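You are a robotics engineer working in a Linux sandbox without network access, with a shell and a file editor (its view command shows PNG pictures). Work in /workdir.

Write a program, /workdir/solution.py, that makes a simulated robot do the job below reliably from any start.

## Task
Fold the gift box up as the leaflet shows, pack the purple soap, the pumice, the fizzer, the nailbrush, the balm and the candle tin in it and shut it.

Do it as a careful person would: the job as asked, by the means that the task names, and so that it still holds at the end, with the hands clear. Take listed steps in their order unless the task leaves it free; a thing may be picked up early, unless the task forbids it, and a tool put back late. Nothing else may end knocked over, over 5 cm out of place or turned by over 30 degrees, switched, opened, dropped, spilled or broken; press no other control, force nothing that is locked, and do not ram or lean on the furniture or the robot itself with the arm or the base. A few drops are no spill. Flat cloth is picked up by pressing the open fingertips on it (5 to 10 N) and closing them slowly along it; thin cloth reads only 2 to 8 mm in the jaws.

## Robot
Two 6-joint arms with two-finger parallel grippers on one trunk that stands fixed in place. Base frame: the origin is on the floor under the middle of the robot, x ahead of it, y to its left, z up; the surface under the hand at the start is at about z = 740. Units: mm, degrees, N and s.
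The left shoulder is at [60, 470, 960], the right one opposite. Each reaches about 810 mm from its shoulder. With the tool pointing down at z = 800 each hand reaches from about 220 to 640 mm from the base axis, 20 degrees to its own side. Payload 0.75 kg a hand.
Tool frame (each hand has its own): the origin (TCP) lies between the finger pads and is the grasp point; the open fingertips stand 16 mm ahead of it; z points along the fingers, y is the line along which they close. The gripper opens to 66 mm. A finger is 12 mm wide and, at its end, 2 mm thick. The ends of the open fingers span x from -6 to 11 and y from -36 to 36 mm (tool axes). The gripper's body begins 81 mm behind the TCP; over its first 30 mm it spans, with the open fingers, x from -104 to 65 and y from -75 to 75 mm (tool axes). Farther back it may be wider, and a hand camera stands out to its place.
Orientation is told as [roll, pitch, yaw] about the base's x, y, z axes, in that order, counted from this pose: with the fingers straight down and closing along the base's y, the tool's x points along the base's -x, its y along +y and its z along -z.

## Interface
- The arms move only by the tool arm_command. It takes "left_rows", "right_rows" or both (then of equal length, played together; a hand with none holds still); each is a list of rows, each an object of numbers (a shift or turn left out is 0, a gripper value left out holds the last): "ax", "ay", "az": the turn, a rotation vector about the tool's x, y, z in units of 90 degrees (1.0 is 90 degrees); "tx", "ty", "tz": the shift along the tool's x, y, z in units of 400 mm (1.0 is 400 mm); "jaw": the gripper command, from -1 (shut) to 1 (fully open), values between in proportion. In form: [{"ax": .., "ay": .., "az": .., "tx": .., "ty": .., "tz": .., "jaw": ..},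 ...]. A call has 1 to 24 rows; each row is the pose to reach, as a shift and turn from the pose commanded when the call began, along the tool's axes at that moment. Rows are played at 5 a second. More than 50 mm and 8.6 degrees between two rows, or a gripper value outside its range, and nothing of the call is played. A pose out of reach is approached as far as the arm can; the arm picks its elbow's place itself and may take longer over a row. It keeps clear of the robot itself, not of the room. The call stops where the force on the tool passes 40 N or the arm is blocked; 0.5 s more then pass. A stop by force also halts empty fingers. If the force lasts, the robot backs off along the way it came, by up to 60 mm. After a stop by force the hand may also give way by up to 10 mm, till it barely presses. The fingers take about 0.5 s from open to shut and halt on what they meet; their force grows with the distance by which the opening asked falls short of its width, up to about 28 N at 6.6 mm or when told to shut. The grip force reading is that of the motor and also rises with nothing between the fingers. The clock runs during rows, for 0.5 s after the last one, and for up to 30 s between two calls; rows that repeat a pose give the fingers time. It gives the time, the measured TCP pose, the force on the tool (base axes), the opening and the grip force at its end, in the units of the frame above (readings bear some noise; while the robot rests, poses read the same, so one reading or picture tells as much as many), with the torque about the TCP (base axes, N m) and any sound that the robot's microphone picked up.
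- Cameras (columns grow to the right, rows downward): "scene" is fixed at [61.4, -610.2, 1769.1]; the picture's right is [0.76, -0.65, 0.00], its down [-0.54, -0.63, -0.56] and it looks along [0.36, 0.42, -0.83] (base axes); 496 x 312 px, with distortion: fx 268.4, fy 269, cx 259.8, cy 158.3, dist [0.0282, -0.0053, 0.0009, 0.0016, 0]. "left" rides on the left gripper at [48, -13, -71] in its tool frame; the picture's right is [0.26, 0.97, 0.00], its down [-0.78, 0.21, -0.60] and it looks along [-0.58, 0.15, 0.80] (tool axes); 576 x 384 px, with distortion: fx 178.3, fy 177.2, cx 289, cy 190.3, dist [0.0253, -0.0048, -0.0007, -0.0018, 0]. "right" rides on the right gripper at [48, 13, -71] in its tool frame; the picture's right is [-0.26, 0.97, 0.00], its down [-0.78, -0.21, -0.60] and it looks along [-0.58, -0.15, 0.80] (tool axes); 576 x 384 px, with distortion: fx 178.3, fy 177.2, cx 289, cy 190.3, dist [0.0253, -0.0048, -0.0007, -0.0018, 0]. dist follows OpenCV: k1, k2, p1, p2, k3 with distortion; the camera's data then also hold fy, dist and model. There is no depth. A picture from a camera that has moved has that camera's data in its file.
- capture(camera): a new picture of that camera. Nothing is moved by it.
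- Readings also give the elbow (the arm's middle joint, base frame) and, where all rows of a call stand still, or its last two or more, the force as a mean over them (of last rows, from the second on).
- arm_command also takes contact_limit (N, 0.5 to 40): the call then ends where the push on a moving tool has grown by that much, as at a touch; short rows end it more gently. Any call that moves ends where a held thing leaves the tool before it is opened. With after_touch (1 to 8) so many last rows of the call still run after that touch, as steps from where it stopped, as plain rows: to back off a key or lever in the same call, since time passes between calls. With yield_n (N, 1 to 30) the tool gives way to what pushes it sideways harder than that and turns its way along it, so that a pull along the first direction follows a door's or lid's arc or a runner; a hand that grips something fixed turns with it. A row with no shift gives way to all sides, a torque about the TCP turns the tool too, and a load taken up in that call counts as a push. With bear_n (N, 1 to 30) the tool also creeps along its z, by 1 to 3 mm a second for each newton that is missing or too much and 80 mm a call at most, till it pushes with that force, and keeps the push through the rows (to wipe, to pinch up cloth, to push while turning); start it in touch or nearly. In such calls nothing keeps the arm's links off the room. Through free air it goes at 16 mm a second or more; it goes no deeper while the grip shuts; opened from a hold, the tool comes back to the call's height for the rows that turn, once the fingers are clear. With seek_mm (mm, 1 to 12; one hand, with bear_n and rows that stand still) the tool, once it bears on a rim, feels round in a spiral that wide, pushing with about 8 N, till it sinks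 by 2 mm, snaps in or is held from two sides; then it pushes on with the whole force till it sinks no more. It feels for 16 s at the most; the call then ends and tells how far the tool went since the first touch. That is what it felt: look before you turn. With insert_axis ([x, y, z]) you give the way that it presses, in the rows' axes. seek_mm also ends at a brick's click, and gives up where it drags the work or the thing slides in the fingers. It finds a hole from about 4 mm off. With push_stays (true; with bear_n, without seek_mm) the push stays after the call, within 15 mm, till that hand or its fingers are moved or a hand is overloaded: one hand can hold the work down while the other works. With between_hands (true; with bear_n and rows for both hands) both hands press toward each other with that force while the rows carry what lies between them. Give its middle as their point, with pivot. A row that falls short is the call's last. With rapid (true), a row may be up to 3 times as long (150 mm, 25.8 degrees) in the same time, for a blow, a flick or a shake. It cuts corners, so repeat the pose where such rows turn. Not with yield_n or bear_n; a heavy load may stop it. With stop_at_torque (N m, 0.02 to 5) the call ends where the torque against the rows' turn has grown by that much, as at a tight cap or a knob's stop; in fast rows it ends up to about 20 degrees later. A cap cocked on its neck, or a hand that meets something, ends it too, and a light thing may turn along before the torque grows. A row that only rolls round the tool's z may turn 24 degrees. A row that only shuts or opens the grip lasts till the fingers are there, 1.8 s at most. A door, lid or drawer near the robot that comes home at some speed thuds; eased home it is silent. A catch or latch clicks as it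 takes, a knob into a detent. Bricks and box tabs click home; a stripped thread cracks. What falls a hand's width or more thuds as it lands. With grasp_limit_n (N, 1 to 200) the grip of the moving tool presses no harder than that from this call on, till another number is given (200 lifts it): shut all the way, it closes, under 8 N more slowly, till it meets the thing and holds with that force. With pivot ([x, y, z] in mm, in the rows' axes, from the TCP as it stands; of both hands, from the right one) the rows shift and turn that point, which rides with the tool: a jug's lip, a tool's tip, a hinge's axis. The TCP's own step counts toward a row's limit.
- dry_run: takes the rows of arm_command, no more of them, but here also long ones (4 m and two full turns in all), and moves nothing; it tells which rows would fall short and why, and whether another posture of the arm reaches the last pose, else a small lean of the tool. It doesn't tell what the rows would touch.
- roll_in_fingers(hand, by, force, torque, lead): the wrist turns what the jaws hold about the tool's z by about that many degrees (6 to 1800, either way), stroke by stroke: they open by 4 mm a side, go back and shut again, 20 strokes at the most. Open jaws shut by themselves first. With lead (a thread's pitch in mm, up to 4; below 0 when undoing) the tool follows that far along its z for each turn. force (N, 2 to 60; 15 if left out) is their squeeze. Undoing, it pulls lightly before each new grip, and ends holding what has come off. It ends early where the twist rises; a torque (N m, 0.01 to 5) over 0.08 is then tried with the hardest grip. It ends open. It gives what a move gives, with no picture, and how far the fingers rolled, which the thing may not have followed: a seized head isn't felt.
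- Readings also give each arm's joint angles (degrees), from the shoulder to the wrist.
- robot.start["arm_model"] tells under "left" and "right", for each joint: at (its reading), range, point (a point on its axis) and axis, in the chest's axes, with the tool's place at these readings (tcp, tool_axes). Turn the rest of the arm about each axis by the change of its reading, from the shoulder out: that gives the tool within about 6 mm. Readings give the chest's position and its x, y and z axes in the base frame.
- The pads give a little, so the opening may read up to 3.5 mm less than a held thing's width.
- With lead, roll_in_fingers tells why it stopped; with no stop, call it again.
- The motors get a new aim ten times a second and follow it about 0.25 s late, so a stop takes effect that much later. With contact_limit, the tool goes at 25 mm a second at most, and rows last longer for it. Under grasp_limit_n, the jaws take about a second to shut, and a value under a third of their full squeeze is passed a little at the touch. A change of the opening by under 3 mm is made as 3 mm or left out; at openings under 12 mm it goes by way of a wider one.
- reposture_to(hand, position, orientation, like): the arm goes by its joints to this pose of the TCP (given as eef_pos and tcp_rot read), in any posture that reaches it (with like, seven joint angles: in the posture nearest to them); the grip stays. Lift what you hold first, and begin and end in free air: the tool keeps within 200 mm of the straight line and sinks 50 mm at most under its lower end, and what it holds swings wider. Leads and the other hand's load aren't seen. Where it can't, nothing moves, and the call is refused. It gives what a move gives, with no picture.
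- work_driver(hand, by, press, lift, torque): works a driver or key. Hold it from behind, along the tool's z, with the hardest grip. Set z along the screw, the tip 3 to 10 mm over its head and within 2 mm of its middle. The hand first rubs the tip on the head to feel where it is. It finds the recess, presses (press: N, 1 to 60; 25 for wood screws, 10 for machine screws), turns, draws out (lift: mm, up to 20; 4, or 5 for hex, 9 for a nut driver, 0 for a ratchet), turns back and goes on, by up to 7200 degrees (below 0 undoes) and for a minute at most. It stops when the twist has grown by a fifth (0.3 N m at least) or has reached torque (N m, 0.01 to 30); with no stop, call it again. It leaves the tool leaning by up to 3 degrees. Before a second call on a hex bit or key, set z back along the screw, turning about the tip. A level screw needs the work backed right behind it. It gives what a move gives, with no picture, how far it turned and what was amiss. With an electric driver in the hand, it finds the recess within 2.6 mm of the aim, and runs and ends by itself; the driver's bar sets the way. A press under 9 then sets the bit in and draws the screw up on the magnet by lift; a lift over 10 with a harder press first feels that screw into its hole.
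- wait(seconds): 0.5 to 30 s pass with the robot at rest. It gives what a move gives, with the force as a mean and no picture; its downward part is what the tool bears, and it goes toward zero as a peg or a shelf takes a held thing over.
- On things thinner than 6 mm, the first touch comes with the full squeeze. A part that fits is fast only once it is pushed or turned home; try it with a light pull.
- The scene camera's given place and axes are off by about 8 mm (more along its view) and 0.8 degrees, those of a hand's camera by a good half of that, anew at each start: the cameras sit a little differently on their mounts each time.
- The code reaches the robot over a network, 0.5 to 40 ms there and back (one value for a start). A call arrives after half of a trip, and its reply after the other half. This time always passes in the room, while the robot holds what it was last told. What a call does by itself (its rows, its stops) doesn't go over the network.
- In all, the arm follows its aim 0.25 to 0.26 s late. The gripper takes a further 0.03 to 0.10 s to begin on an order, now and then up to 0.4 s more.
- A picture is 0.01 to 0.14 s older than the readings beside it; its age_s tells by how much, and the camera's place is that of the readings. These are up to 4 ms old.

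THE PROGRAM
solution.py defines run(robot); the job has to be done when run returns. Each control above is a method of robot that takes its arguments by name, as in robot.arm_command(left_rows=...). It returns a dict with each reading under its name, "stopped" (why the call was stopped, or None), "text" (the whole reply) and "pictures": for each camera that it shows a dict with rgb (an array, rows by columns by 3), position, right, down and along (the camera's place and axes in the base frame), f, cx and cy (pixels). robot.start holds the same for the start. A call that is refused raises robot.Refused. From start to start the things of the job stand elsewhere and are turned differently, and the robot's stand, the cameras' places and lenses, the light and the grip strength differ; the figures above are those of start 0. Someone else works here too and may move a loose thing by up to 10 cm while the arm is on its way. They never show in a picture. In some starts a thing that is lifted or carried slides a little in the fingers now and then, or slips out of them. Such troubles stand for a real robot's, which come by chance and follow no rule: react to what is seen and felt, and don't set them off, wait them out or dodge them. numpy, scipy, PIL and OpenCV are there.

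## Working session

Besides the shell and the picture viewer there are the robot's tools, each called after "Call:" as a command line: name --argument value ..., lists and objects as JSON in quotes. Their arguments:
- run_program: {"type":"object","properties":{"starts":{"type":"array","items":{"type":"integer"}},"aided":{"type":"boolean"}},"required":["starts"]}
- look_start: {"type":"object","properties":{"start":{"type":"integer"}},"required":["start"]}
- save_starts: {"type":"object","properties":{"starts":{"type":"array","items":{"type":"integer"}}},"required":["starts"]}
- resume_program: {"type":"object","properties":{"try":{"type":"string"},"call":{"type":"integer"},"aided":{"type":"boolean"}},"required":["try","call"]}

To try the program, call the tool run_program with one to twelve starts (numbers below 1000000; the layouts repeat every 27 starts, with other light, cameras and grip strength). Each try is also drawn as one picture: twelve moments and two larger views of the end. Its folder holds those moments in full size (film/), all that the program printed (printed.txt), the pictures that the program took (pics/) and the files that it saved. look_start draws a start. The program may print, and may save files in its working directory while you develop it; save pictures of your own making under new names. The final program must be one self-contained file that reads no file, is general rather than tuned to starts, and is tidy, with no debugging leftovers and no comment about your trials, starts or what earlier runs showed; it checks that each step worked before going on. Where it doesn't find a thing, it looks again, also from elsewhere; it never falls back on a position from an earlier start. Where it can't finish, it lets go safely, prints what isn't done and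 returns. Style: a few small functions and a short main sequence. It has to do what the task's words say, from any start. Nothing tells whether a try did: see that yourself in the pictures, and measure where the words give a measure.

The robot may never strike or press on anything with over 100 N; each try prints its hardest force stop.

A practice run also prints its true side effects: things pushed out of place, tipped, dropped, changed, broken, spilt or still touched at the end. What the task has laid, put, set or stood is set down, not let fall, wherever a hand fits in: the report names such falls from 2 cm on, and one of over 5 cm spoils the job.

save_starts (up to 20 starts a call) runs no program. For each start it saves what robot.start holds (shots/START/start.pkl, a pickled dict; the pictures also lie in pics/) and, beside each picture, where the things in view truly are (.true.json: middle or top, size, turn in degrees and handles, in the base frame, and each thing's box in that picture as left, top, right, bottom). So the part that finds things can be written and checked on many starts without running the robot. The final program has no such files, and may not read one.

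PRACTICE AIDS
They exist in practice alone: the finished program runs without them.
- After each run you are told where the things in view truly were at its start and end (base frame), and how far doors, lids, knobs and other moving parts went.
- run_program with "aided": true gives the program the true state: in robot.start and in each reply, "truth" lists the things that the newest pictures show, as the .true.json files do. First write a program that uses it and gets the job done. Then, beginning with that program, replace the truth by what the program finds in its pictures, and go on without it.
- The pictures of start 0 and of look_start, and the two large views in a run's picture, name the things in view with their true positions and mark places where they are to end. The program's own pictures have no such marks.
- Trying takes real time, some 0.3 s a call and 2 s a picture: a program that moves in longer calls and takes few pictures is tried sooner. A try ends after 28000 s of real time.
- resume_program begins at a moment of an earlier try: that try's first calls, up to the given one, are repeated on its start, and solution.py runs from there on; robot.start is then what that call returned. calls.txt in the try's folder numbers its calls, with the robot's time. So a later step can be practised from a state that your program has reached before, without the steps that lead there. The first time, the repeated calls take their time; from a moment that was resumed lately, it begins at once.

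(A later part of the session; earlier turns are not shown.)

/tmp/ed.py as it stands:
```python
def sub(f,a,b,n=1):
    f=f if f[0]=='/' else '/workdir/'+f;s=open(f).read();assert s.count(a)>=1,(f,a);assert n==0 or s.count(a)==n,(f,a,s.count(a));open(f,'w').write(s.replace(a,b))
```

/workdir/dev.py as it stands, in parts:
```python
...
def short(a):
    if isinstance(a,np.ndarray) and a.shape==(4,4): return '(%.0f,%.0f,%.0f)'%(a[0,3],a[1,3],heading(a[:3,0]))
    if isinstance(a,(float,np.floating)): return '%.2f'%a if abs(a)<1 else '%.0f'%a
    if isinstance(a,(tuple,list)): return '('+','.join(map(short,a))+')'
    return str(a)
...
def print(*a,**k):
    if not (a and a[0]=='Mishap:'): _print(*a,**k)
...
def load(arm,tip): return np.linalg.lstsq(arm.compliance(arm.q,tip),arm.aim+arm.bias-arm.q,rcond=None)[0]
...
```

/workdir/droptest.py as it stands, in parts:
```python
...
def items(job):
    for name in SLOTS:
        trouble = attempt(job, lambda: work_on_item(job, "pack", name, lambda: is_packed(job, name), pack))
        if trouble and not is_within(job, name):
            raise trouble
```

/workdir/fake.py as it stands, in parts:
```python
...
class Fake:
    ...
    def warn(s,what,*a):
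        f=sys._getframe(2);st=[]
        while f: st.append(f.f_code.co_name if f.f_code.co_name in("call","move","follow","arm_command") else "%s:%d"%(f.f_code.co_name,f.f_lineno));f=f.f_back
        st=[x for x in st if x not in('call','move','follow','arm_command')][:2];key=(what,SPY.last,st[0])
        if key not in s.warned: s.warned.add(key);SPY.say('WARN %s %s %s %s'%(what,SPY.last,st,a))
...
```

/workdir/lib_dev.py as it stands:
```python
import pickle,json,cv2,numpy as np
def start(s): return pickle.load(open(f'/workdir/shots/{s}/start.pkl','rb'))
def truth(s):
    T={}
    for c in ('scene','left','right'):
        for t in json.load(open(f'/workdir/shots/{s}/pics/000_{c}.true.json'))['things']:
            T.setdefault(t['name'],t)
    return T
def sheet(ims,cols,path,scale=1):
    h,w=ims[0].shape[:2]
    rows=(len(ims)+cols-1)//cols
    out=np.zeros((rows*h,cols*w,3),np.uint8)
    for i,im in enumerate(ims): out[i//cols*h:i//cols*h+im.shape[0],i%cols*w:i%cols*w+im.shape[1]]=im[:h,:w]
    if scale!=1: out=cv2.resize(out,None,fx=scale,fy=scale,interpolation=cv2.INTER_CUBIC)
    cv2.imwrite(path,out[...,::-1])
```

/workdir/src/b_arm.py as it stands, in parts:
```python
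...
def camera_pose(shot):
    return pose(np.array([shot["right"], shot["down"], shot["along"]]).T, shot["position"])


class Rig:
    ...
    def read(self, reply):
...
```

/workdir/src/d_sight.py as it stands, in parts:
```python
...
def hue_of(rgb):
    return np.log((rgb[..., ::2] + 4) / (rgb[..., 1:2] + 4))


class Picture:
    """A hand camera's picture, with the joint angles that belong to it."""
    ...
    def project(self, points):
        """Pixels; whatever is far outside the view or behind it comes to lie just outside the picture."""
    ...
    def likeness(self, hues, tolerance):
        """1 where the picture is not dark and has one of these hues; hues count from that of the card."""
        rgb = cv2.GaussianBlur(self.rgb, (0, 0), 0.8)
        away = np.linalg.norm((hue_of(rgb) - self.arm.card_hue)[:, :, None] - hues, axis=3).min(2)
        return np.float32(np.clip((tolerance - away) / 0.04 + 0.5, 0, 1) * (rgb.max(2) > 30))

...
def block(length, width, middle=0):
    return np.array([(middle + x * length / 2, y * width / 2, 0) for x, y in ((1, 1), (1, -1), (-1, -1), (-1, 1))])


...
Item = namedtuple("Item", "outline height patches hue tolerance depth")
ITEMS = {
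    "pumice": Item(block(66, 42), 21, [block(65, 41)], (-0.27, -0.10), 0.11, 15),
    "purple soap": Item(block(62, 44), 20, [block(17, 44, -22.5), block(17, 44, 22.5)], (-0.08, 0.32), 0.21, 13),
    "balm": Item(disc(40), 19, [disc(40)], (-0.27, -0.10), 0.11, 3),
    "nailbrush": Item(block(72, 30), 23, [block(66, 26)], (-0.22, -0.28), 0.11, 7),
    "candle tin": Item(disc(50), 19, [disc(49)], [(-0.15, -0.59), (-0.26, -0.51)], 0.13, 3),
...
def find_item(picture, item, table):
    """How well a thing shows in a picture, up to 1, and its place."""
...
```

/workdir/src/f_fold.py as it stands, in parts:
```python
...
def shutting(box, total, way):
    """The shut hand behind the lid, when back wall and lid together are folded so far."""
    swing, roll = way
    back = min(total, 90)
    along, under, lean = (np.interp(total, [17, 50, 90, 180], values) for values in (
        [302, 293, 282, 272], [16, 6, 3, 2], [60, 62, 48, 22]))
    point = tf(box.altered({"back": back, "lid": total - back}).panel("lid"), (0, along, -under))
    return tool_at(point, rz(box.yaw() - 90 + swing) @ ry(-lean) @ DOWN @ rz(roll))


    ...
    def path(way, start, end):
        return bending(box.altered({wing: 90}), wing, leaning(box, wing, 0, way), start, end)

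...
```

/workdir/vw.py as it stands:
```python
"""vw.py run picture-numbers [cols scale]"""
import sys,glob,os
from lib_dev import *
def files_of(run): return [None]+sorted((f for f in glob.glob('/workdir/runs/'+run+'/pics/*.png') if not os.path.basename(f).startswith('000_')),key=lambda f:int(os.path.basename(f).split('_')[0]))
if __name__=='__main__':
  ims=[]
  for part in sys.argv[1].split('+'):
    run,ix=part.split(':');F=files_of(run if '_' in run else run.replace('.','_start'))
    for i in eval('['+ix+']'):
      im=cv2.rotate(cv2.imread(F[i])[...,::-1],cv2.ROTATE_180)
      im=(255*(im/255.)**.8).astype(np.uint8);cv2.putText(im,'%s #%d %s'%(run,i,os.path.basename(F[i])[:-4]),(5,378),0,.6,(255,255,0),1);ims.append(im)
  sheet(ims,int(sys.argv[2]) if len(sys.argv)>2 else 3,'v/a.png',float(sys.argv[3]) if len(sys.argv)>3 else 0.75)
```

View /workdir/runs/101_start456/film.png

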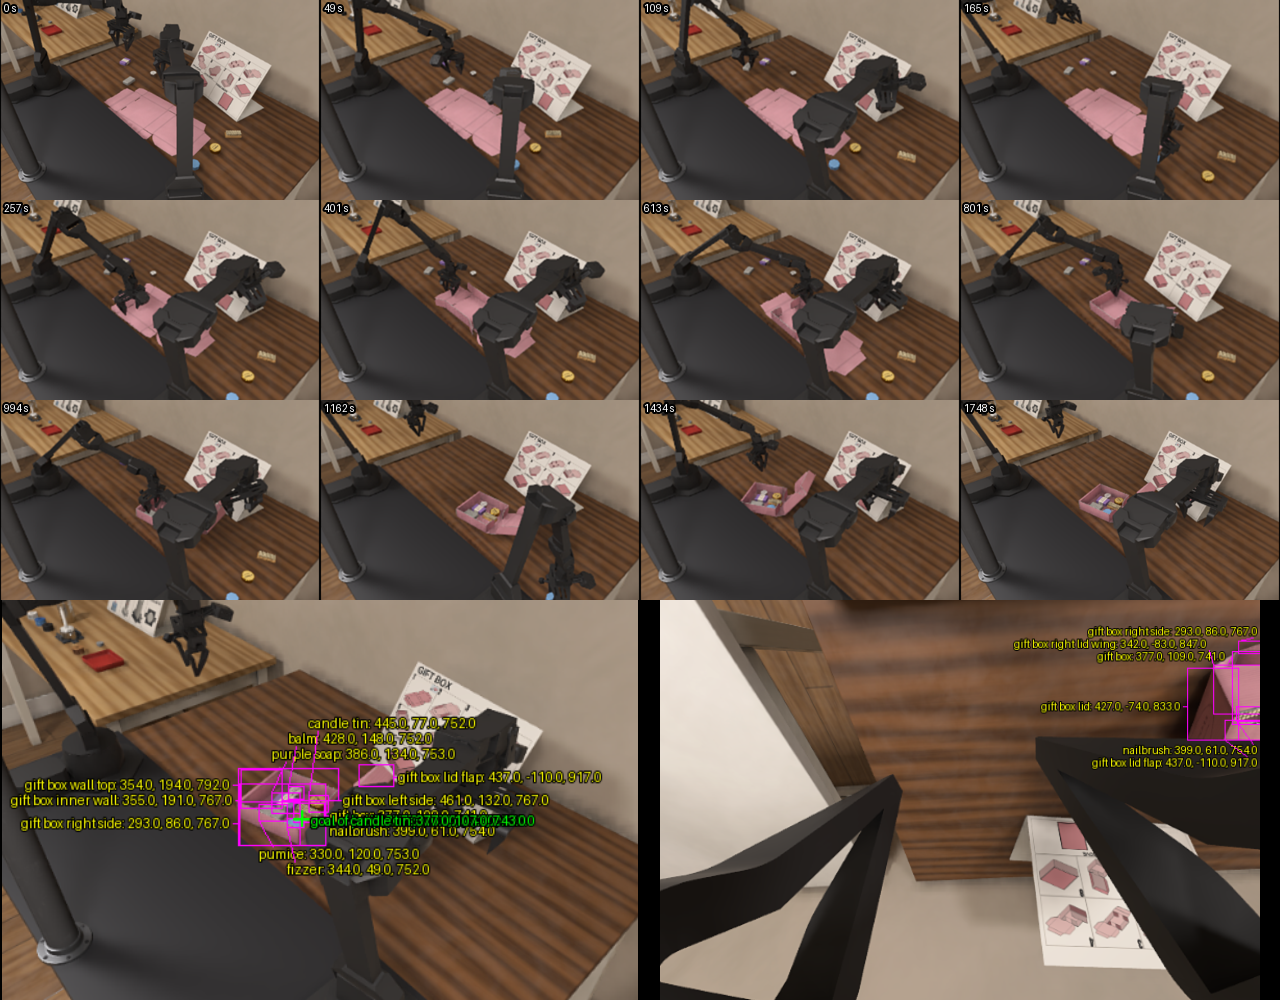

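```bash
cd /workdir; python3 vw.py 101.456:77,79,82,83,84,96,97,116,119,121,122,123 3 0.8; cp v/a.png v/b.png; python3 vw.py 101.461:108,110,112,114,120,121+101.454:31,50,51 3 0.8; sed -n '/^def find_item/,/^class /p' src/d_sight.py | head -50; sed -n '/^def fold_ear/,/^def [a-eg-z]/p' src/f_fold.py
```

```text
def find_item(picture, item, table):
    """How well a thing shows in a picture, up to 1, and its place."""
    image, eye = picture.likeness(item.hue, item.tolerance), picture.camera()[:3, 3]
    yaws, slant = range(0, 180, 15), ZERO
    points = grid((190, -620), (830, 620), 4, item.height)
    for cell in (4, 1):
        stencils = {}
        for yaw in [0] if is_round(item) else yaws:
            tops = [patch @ rz(-yaw) for patch in item.patches]
            inside = stencil([np.r_[top, top + item.depth * slant] for top in tops], cell, 64)
            ring = cv2.dilate(inside, np.ones((3, 3)), iterations=int(8 / cell)) - inside
            stencils[yaw] = inside / inside.sum() - 1.6 * ring / ring.sum()
        like, clear = picture.plan(image, points)
        clear *= (np.linalg.norm(points - eye, axis=2) < 1.7 * (eye - points)[..., 2]) & (table.gap(points) > 0)
        score, place = best_match(like * clear + 0.3 * (1 - clear), points, stencils)
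        centre, yaw = place[:3, 3] + [0, 0, item.height], heading(place[:3, 0])
        points, yaws = grid(centre - 70, centre + 70, 1, item.height), yaw + np.arange(-21, 22, 3)
        slant = (eye - centre) / (eye - centre)[2]
    return score, place


class Table:
def fold_ear(job, name):
    """Pinch an ear from above and twist it round while the other hand keeps the blank from turning."""
    rig, box, end = job.rig, job.box, 152
    wall, up = PANELS[name][0], np.sign(box.crease(name)[2, 1])

    def grip(angle, flip, stand=87):
        return pinching(box.altered({name: max(angle, -12), wall: stand}), name, 44, 6 * up, 90 * up, flip, 3 * (angle > 20))

    def options(hand):
        paths = {flip: [grip(a, flip) for a in np.linspace(box.angle[name], end, 6)] for flip in FLIPS}
        return [(poses, 0, 10, 60, (poses[0], flip)) for flip, poses in paths.items()]

    job.expect([name], [-60], [-30], [0], [40])
    side, flip = take_places(job, options, [(0, -117 if name.startswith("back") else 120)], 60, 60, 12)
    start = box.angle[name]
    rig.follow(side, [grip(start, flip, box.angle[wall])])
    rig.follow(side, [grip(start, flip, box.angle[wall])], jaw=0)
    must_pinch(job, side, name)
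    rig.follow(side, [grip(a, flip) for a in np.linspace(start, end, 12)])
    rig.wait(4)
    note("ear", name, side, flip, start, "w %.1f" % rig.arms[side].width)
    must_pinch(job, side, name)
    job.know({name: 89})
    rig.follow(side, [grip(a, flip) for a in np.linspace(end, 88, 6)])
    rig.follow(side, [grip(88, flip)], jaw=24)
    let_go(job, OTHER[side])


def scooping(box, angle, way):
```

View /workdir/v/b.png

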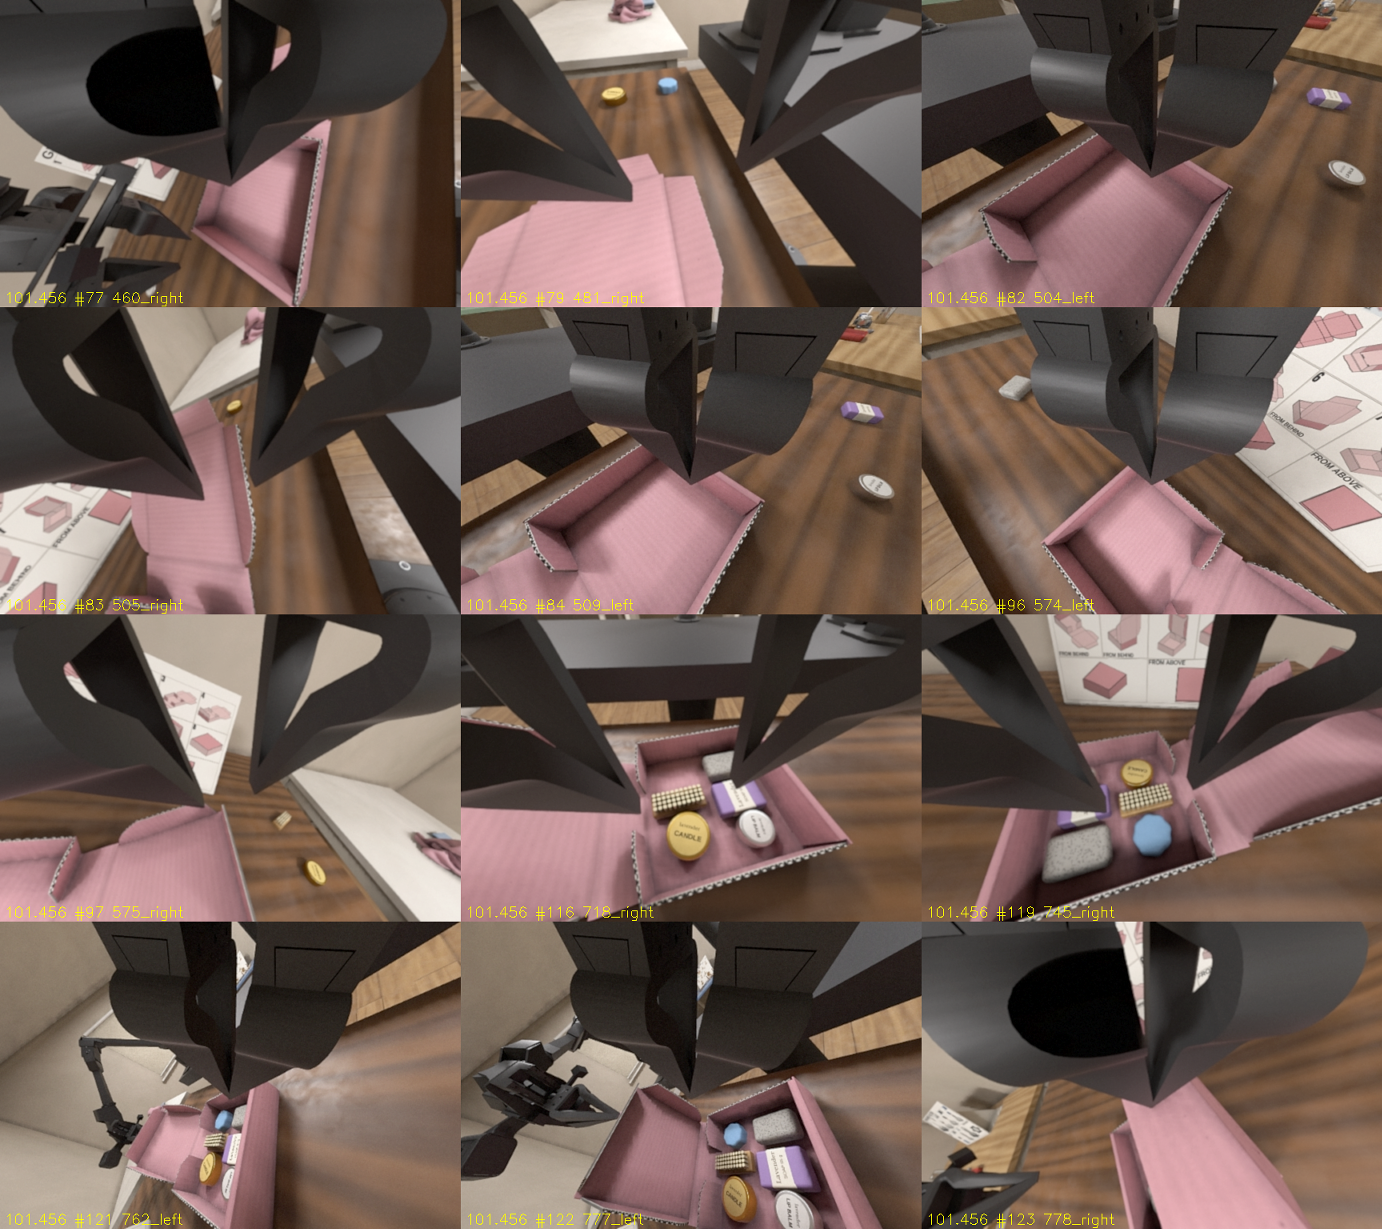

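View /workdir/v/a.png

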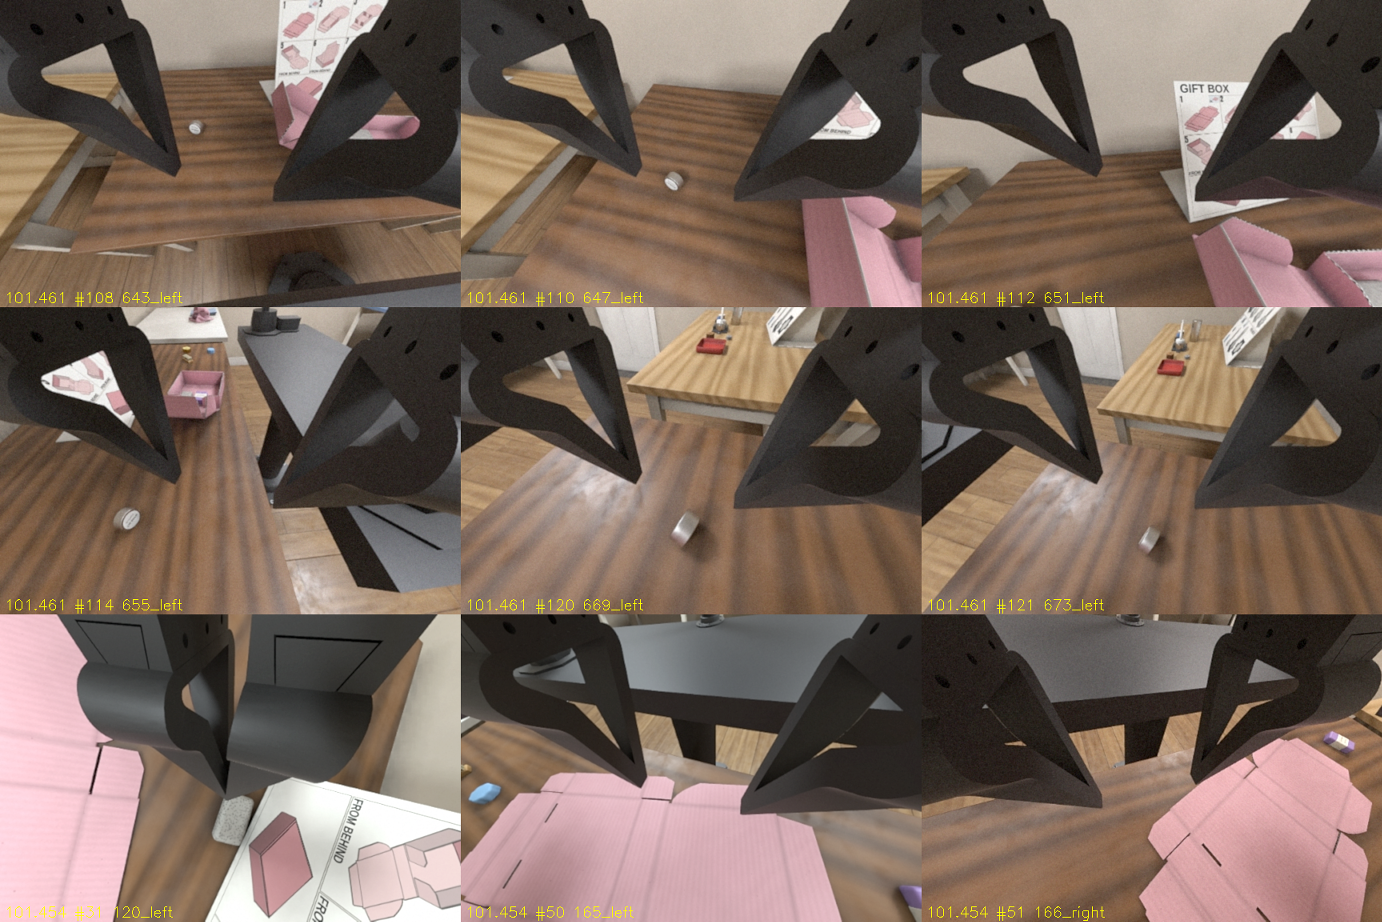

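```bash
cd /workdir; python3 - <<'E'
import cv2,numpy as np
from vw import files_of
F=files_of('101_start456')
def crop(i,cx,cy,w=190,h=140,s=2.4):
    im=cv2.rotate(cv2.imread(F[i]),cv2.ROTATE_180);im=(255*(im/255.)**.7).astype(np.uint8)
    x=int(np.clip(cx-w/2,0,576-w));y=int(np.clip(cy-h/2,0,384-h));c=cv2.resize(im[y:y+h,x:x+w],None,fx=s,fy=s,interpolation=cv2.INTER_CUBIC);cv2.putText(c,str(i),(5,20),0,.7,(0,255,255),2);return c
ims=[crop(119,310,240),crop(121,265,280),crop(122,300,280)]
cv2.imwrite('v/b.png',np.hstack(ims))
E
python3 vw.py 101.456:124,125,126,127,129,130,144,146,174 3 0.8; awk '$2>1200 && $2<1275' runs/101_start456/calls.txt | tr '\n' ';' | sed 's/ s / /g;s/arm_command/a/g'
```

```text
691 1202.1 a;692 1203.7 a;693 1203.7 capture;694 1205.1 a;695 1207.0 a;696 1208.5 wait;697 1211.0 a;698 1212.6 a;699 1218.1 a;700 1220.6 a;701 1222.9 a;702 1225.0 a;703 1225.1 capture;704 1228.2 a;705 1233.5 a;706 1235.1 a;707 1236.4 a;708 1237.9 a;709 1239.0 a;710 1240.5 a;711 1242.0 a;712 1244.4 a;713 1246.7 a;714 1248.4 a;715 1250.8 a;716 1251.9 a;717 1253.2 a;718 1253.2 capture;719 1253.2 capture;720 1260.4 a;721 1263.9 a;722 1265.0 wait;723 1265.0 capture;724 1266.0 capture;725 1269.8 a;726 1270.8 wait;727 1270.8 capture;728 1271.2 capture;
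```

View /workdir/v/b.png

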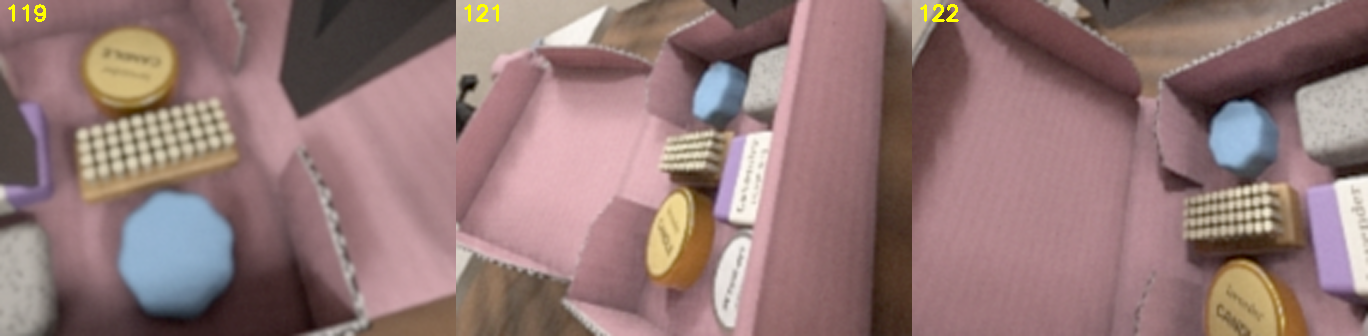

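View /workdir/v/a.png

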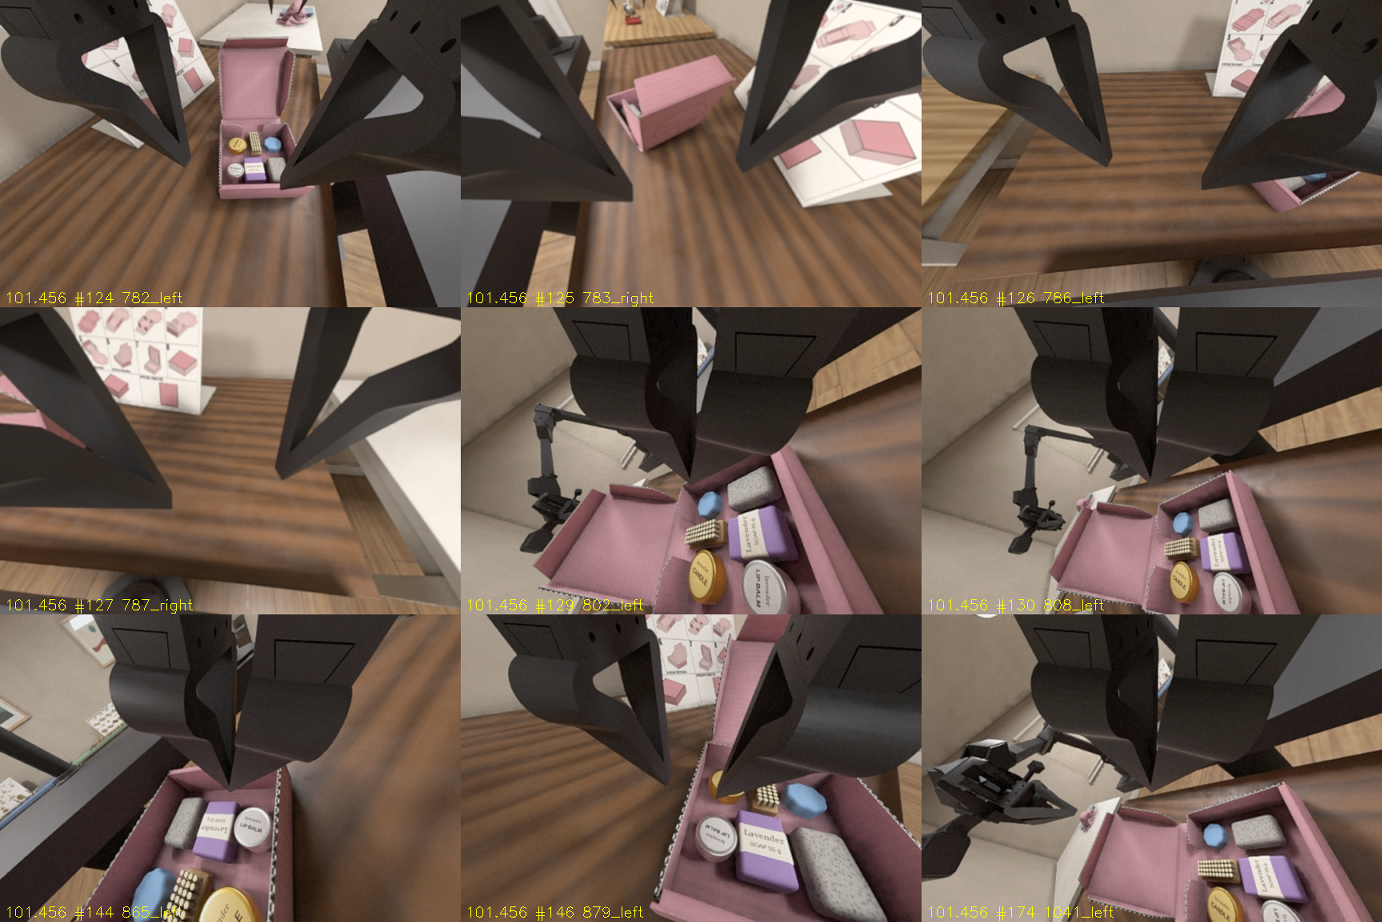

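```bash
cd /workdir; python3 - <<'E'
import sys; sys.path.insert(0,'/tmp')
from ed import sub
sub('src/f_fold.py','''    """The shut hand behind the lid, when back wall and lid together are folded so far."""
''','''    """The shut hand behind the lid, when back wall and lid together are folded so far.

    Past the upright, its tip slides away from the hinge: that draws the back wall in before the wings get to the ears.
    """
''')
sub('src/f_fold.py','''np.interp(total, [17, 50, 90, 180], values) for values in (
        [302, 293, 282, 272], [16, 6, 3, 2], [60, 62, 48, 22]))''','''np.interp(total, [17, 50, 90, 135, 180], values) for values in (
        [302, 290, 258, 272, 272], [16, 6, 3, 2.5, 2], [60, 62, 48, 35, 22]))''')
E
sed -n '/^class Picture/,/^class /p' src/d_sight.py | head -75; ls runs/101_start461/pics/669*; head -c 700 runs/101_start461/pics/669_left.json; sed -n '/^def choose(/,/^def [a-bd-z]/p;/^def natural_turns/,/^def /p' src/b_arm.py | head -40
```

```text
class Picture:
    """A hand camera's picture, with the joint angles that belong to it."""

    def __init__(self, rig, side):
        self.shot = rig.robot.capture(camera=side)["pictures"][side]
        self.arm = arm = rig.arms[side]
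        self.q, self.width = ik(side, camera_pose(self.shot) @ inv(arm.seat)), arm.width
        self.rgb = cv2.GaussianBlur(np.float32(self.shot["rgb"]), (0, 0), 0.7)
        red, green, blue = cv2.split(self.rgb)
        self.pink = np.clip((red + blue - 2 * green) / (green + 60), -0.05, 0.5)
        self.linear_pink = (red + blue - 2 * green) / 200
        self.dark = -np.minimum(red, 130) / 200
        self.clear = np.pad(np.ones(np.subtract(red.shape, 6), np.float32), 3)
        for points in (*self.fingers(FINGER_HULL), tf(arm.now(), arm.load)):
            self.blank_out(points, 9)
        other = rig.arms[OTHER[side]]
        hand, elbow = tf(other.now(), hand_points(other.width)), chain(other.side, other.q)[1][2]
        forearm = np.concatenate([end + solid(-30, 30, -30, 30, -30, 30) for end in (elbow, tf(other.now(), (0, 0, -HAND)))])
        for points in (*np.split(hand, [len(GRIPPER_BODY), len(GRIPPER_BODY) + len(FINGER)]), forearm):
            self.blank_out(points, 13)

    def camera(self):
        return self.arm.true_pose(self.q) @ self.arm.mount @ self.arm.seat

    def fingers(self, points):
        return [tf(self.arm.true_pose(self.q), (points + [0, self.width / 2, 0]) * [1, s, 1]) for s in (1, -1)]

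    def project(self, points):
        """Pixels; whatever is far outside the view or behind it comes to lie just outside the picture."""
        local, shot = tf(inv(self.camera()), points), self.shot
        x, y = np.moveaxis(local[..., :2], -1, 0) / np.maximum(local[..., 2], np.hypot(local[..., 0], local[..., 1]) / 2.4)
        (k1, k2, p1, p2, _), r = shot["dist"], x * x + y * y
        gain = 1 + k1 * r + k2 * r * r
        return np.stack([shot["cx"] + shot["f"] * (x * gain + 2 * p1 * x * y + p2 * (r + 2 * x * x)),
                         shot["cy"] + shot["fy"] * (y * gain + 2 * p2 * x * y + p1 * (r + 2 * y * y))], -1)

    def blank_out(self, points, margin):
        ahead = points[tf(inv(self.camera()), points)[:, 2] > 5]
        if len(ahead) > 2:
            hull = cv2.convexHull(np.int32(self.project(ahead)))
            cv2.fillConvexPoly(self.clear, hull, 0)
            cv2.polylines(self.clear, [hull], True, 0, margin)

    def plan(self, image, grid):
        """An image's values at points of the room, and whether they show."""
        pixels = self.project(grid)
        return sample(image, pixels), sample(self.clear, pixels)

    def likeness(self, hues, tolerance):
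        """1 where the picture is not dark and has one of these hues; hues count from that of the card."""
        rgb = cv2.GaussianBlur(self.rgb, (0, 0), 0.8)
        away = np.linalg.norm((hue_of(rgb) - self.arm.card_hue)[:, :, None] - hues, axis=3).min(2)
        return np.float32(np.clip((tolerance - away) / 0.04 + 0.5, 0, 1) * (rgb.max(2) > 30))

    def box_edges(self, box):
        """Where pink should end: points, the way along the edge, a step off the pink, weights, and the panels."""
        index, flat, out, cut = OUTLINE
        frames, eye = np.array([box.panel(name) for name in NAMES]), self.camera()[:3, 3]
        R = frames[index, :3, :3]
        middle, out = np.einsum("nij,nj->ni", R, flat + [0, 0, CARD / 2]) + frames[index, :3, 3], np.einsum("nij,nj->ni", R, out)
        keep = (sample(self.clear, self.project(middle)) > 0.9) & (middle[:, 0] > 200)
        index, cut, middle, out, normal = index[keep], cut[keep], middle[keep], out[keep], R[keep, :, 2]
        sight, tangent = unit(eye - middle), np.cross(normal, out)
        facing, banded = (sight * normal).sum(1), (sight * out).sum(1)
        face = normal * np.sign(facing)[:, None] * CARD / 2
        off = unit(np.cross(tangent, sight))
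        off *= np.sign((off * out).sum(1))[:, None]
        distance = np.linalg.norm(eye - middle, axis=1)
        probes = np.concatenate([middle + face, middle - face, middle + 0.7 * off, middle + 5 * off])
        near, far, beside, behind = np.split(crossings(frames, eye, probes), 4)
        seen, alone = near > 1 - 2 / distance, np.isinf(beside) & np.isinf(behind)
        band = cut & seen & ~alone & (behind > 1 + 6 / distance) & (banded * CARD * self.shot["f"] > 1.2 * distance)
        first, second = seen & (abs(facing) > 0.15) & (alone | band), band & (far > 1 - 6 / distance)
        weight = np.where(cut, 1, 0.4) * np.clip(self.shot["f"] / distance * np.sqrt(1 - (sight * tangent).sum(1) ** 2), 0, 1)
        return [np.concatenate([a[first], b[second]]) for a, b in (
runs/101_start461/pics/669_left.json
runs/101_start461/pics/669_left.png
{"position": [548.9, 425.8, 941.8], "right": [-0.9626, -0.2699, -0.0228], "down": [-0.2283, 0.7627, 0.6052], "along": [-0.1459, 0.5877, -0.7958], "f": 178.3, "cx": 289.0, "cy": 190.3, "fy": 177.2, "dist": [0.0253, -0.0048, -0.0007, -0.0018, 0], "model": "radial", "age_s": 0.022}def natural_turns(side, point, tilts=(0, 12, 24, 36)):
    """Ways to point the fingers at a spot from above, each with what it costs."""
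    az = heading(np.asarray(point) - shoulder(side))
    return [(rz(az + swing) @ ry(-tilt) @ DOWN @ rz(roll), 0.2 * tilt) for tilt in tilts
            for swing in ((-30, 0, 30, 60 * SIGN[side]) if tilt else (0,)) for roll in range(-165, 180, 30)]


def straddling(az, lean=0, tilt=0, flip=1):
def choose(rig, options):
    """The hand and the result of the roomiest option; `options` lists them for a hand."""
    best = [(r[0] - r[1], side, r[4]) for side in SIGN for r in ranked(rig, side, options(side))[:1]]
    if not best:
        raise NoRoom("no hand gets there")
    note("score", [(round(b[0]), b[1]) for b in best])
    return max(best, key=lambda b: b[0])[1:]


def choose_pair(rig, work, hold):
    """The working hand and the results of one option for each hand that keep well apart."""
    best = (-np.inf, -1)
    for side in SIGN:
        lists = [[(room, cost, np.concatenate([tf(T, hand_points(width)) for T in poses]), result)
                  for room, cost, poses, width, result in ranked(rig, hand, options(hand))]
                 for hand, options in ((side, work), (OTHER[side], hold))]
        for start in lists[0][:12:3] if lists[1] else []:
            picks = [start, None]
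            for k in (1, 0, 1):
                room, cost, points, _ = picks[1 - k]
                tree = cKDTree(points)
                gaps = [tree.query(r[2], distance_upper_bound=52)[0].min() - 22 for r in lists[k]]
                scores = [min(gap, room, r[0]) + 0.3 * (min(gap, 30) + room + r[0]) - cost - r[1] - 99 * (gap < 0)
                          for gap, r in zip(gaps, lists[k])]
                picks[k] = lists[k][int(np.argmax(scores))]
            best = max(best, (max(scores), gaps[int(np.argmax(scores))], side, picks), key=lambda b: b[0])
    if best[1] < 0:
        raise NoRoom("the two hands find no room")
    note("%s gap %.0f room %.0f %.0f" % (best[2], best[1], best[3][0][0], best[3][1][0]))
    return best[2], best[3][0][3], best[3][1][3]
```

```bash
cd /workdir; cat > /tmp/rim.py <<'E'
import os,json,sys;os.chdir('/workdir');sys.path.insert(0,'.')
exec(open('dev.py').read())
from vw import files_of
class A: pass
def pic(run,i,hue):
    f=files_of(run)[i];p=Picture.__new__(Picture);p.shot=json.load(open(f[:-4]+'.json'));p.arm=A();p.arm.card_hue=hue
    p.rgb=cv2.GaussianBlur(np.float32(cv2.imread(f)[...,::-1]),(0,0),.7);p.clear=np.pad(np.ones((378,570),np.float32),3)
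    T=camera_pose({k:np.array(v) if isinstance(v,list) else v for k,v in p.shot.items()});p.camera=lambda:T;return p
class Tb:
    def __init__(s,c): s.c=c
    def gap(s,p): return 45-np.linalg.norm(p[...,:2]-s.c,axis=-1)
def cardhue(run,i):
    rgb=np.float32(cv2.imread(files_of(run)[i])[...,::-1]);r,g,b=cv2.split(rgb);m=((r+b-2*g)/(g+60)>.2)&(r>120);return np.median(hue_of(rgb[m]),0)
if __name__=='__main__':
    run='101_start461';h=cardhue(run,19);print(h)
    ims=[]
    for i in (108,110,114,120,121,134,135):
        p=pic(run,i,h);c=np.array([536,468.]);o=[]
        it=ITEMS['balm']
        s,T=find_item(p,it,Tb(c));o.append('flat %.2f %s'%(s,short(T)))
        for hh,dep,L,tol in ((28,16,34,.11),(28,16,34,.16),(32,24,30,.16),(32,24,30,.2)):
            s,T=find_item(p,Item(block(40,19),hh,[block(L,19)],it.hue,tol,dep),Tb(c));o.append('%.2f %s'%(s,short(T)))
        print(i,*o,sep=' | ')
        u,v=p.project(np.array([536,468,760.])).astype(int);u=np.clip(u,40,536);v=np.clip(v,40,344)
        ims.append(np.vstack([cv2.resize(x[v-40:v+40,u-40:u+40],None,fx=2.4,fy=2.4) for x in (p.rgb[...,::-1],255*np.dstack([p.likeness(it.hue,.11),p.likeness(it.hue,.16),p.likeness(it.hue,.2)]))]))
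    cv2.imwrite('v/a.png',np.hstack(ims))
E
python3 /tmp/rim.py
```

```text
Traceback (most recent call last):
  File "/tmp/rim.py", line 15, in <module>
    run='101_start461';h=cardhue(run,19);print(h)
                                         ~~~~~^^^
  File "<string>", line 13, in print
ValueError: The truth value of an array with more than one element is ambiguous. Use a.any() or a.all()
```

View /workdir/v/a.png

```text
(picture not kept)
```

```bash
cd /workdir; sed -i 's/;print(h)/;_print(h)/' /tmp/rim.py; python3 /tmp/rim.py
```

```text
[0.3 0.1]
108 | flat 0.62 (538,485,0) | 0.64 (536,485,153) | 0.55 (535,484,54) | 0.71 (537,484,132) | 0.62 (538,484,75)
110 | flat 0.73 (532,476,0) | 0.70 (534,475,153) | 0.59 (531,476,60) | 0.72 (532,475,-6) | 0.70 (533,476,84)
114 | flat 0.73 (542,483,0) | 0.72 (541,483,135) | 0.67 (542,483,135) | 0.74 (542,482,60) | 0.74 (543,482,54)
120 | flat 0.39 (531,467,0) | 0.59 (537,470,81) | 0.69 (537,468,72) | 0.69 (536,464,78) | 0.68 (536,465,78)
121 | flat 0.39 (533,467,0) | 0.60 (538,466,69) | 0.71 (537,464,69) | 0.77 (538,466,63) | 0.84 (538,467,66)
134 | flat 0.39 (531,466,0) | 0.57 (537,470,81) | 0.69 (537,468,75) | 0.68 (536,465,78) | 0.61 (537,467,78)
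135 | flat 0.40 (532,467,0) | 0.60 (538,467,72) | 0.74 (538,467,69) | 0.80 (538,467,69) | 0.86 (538,467,66)[ WARN:0@3.939] global loadsave.cpp:1063 imwrite_ Unsupported depth image for selected encoder is fallbacked to CV_8U.
```

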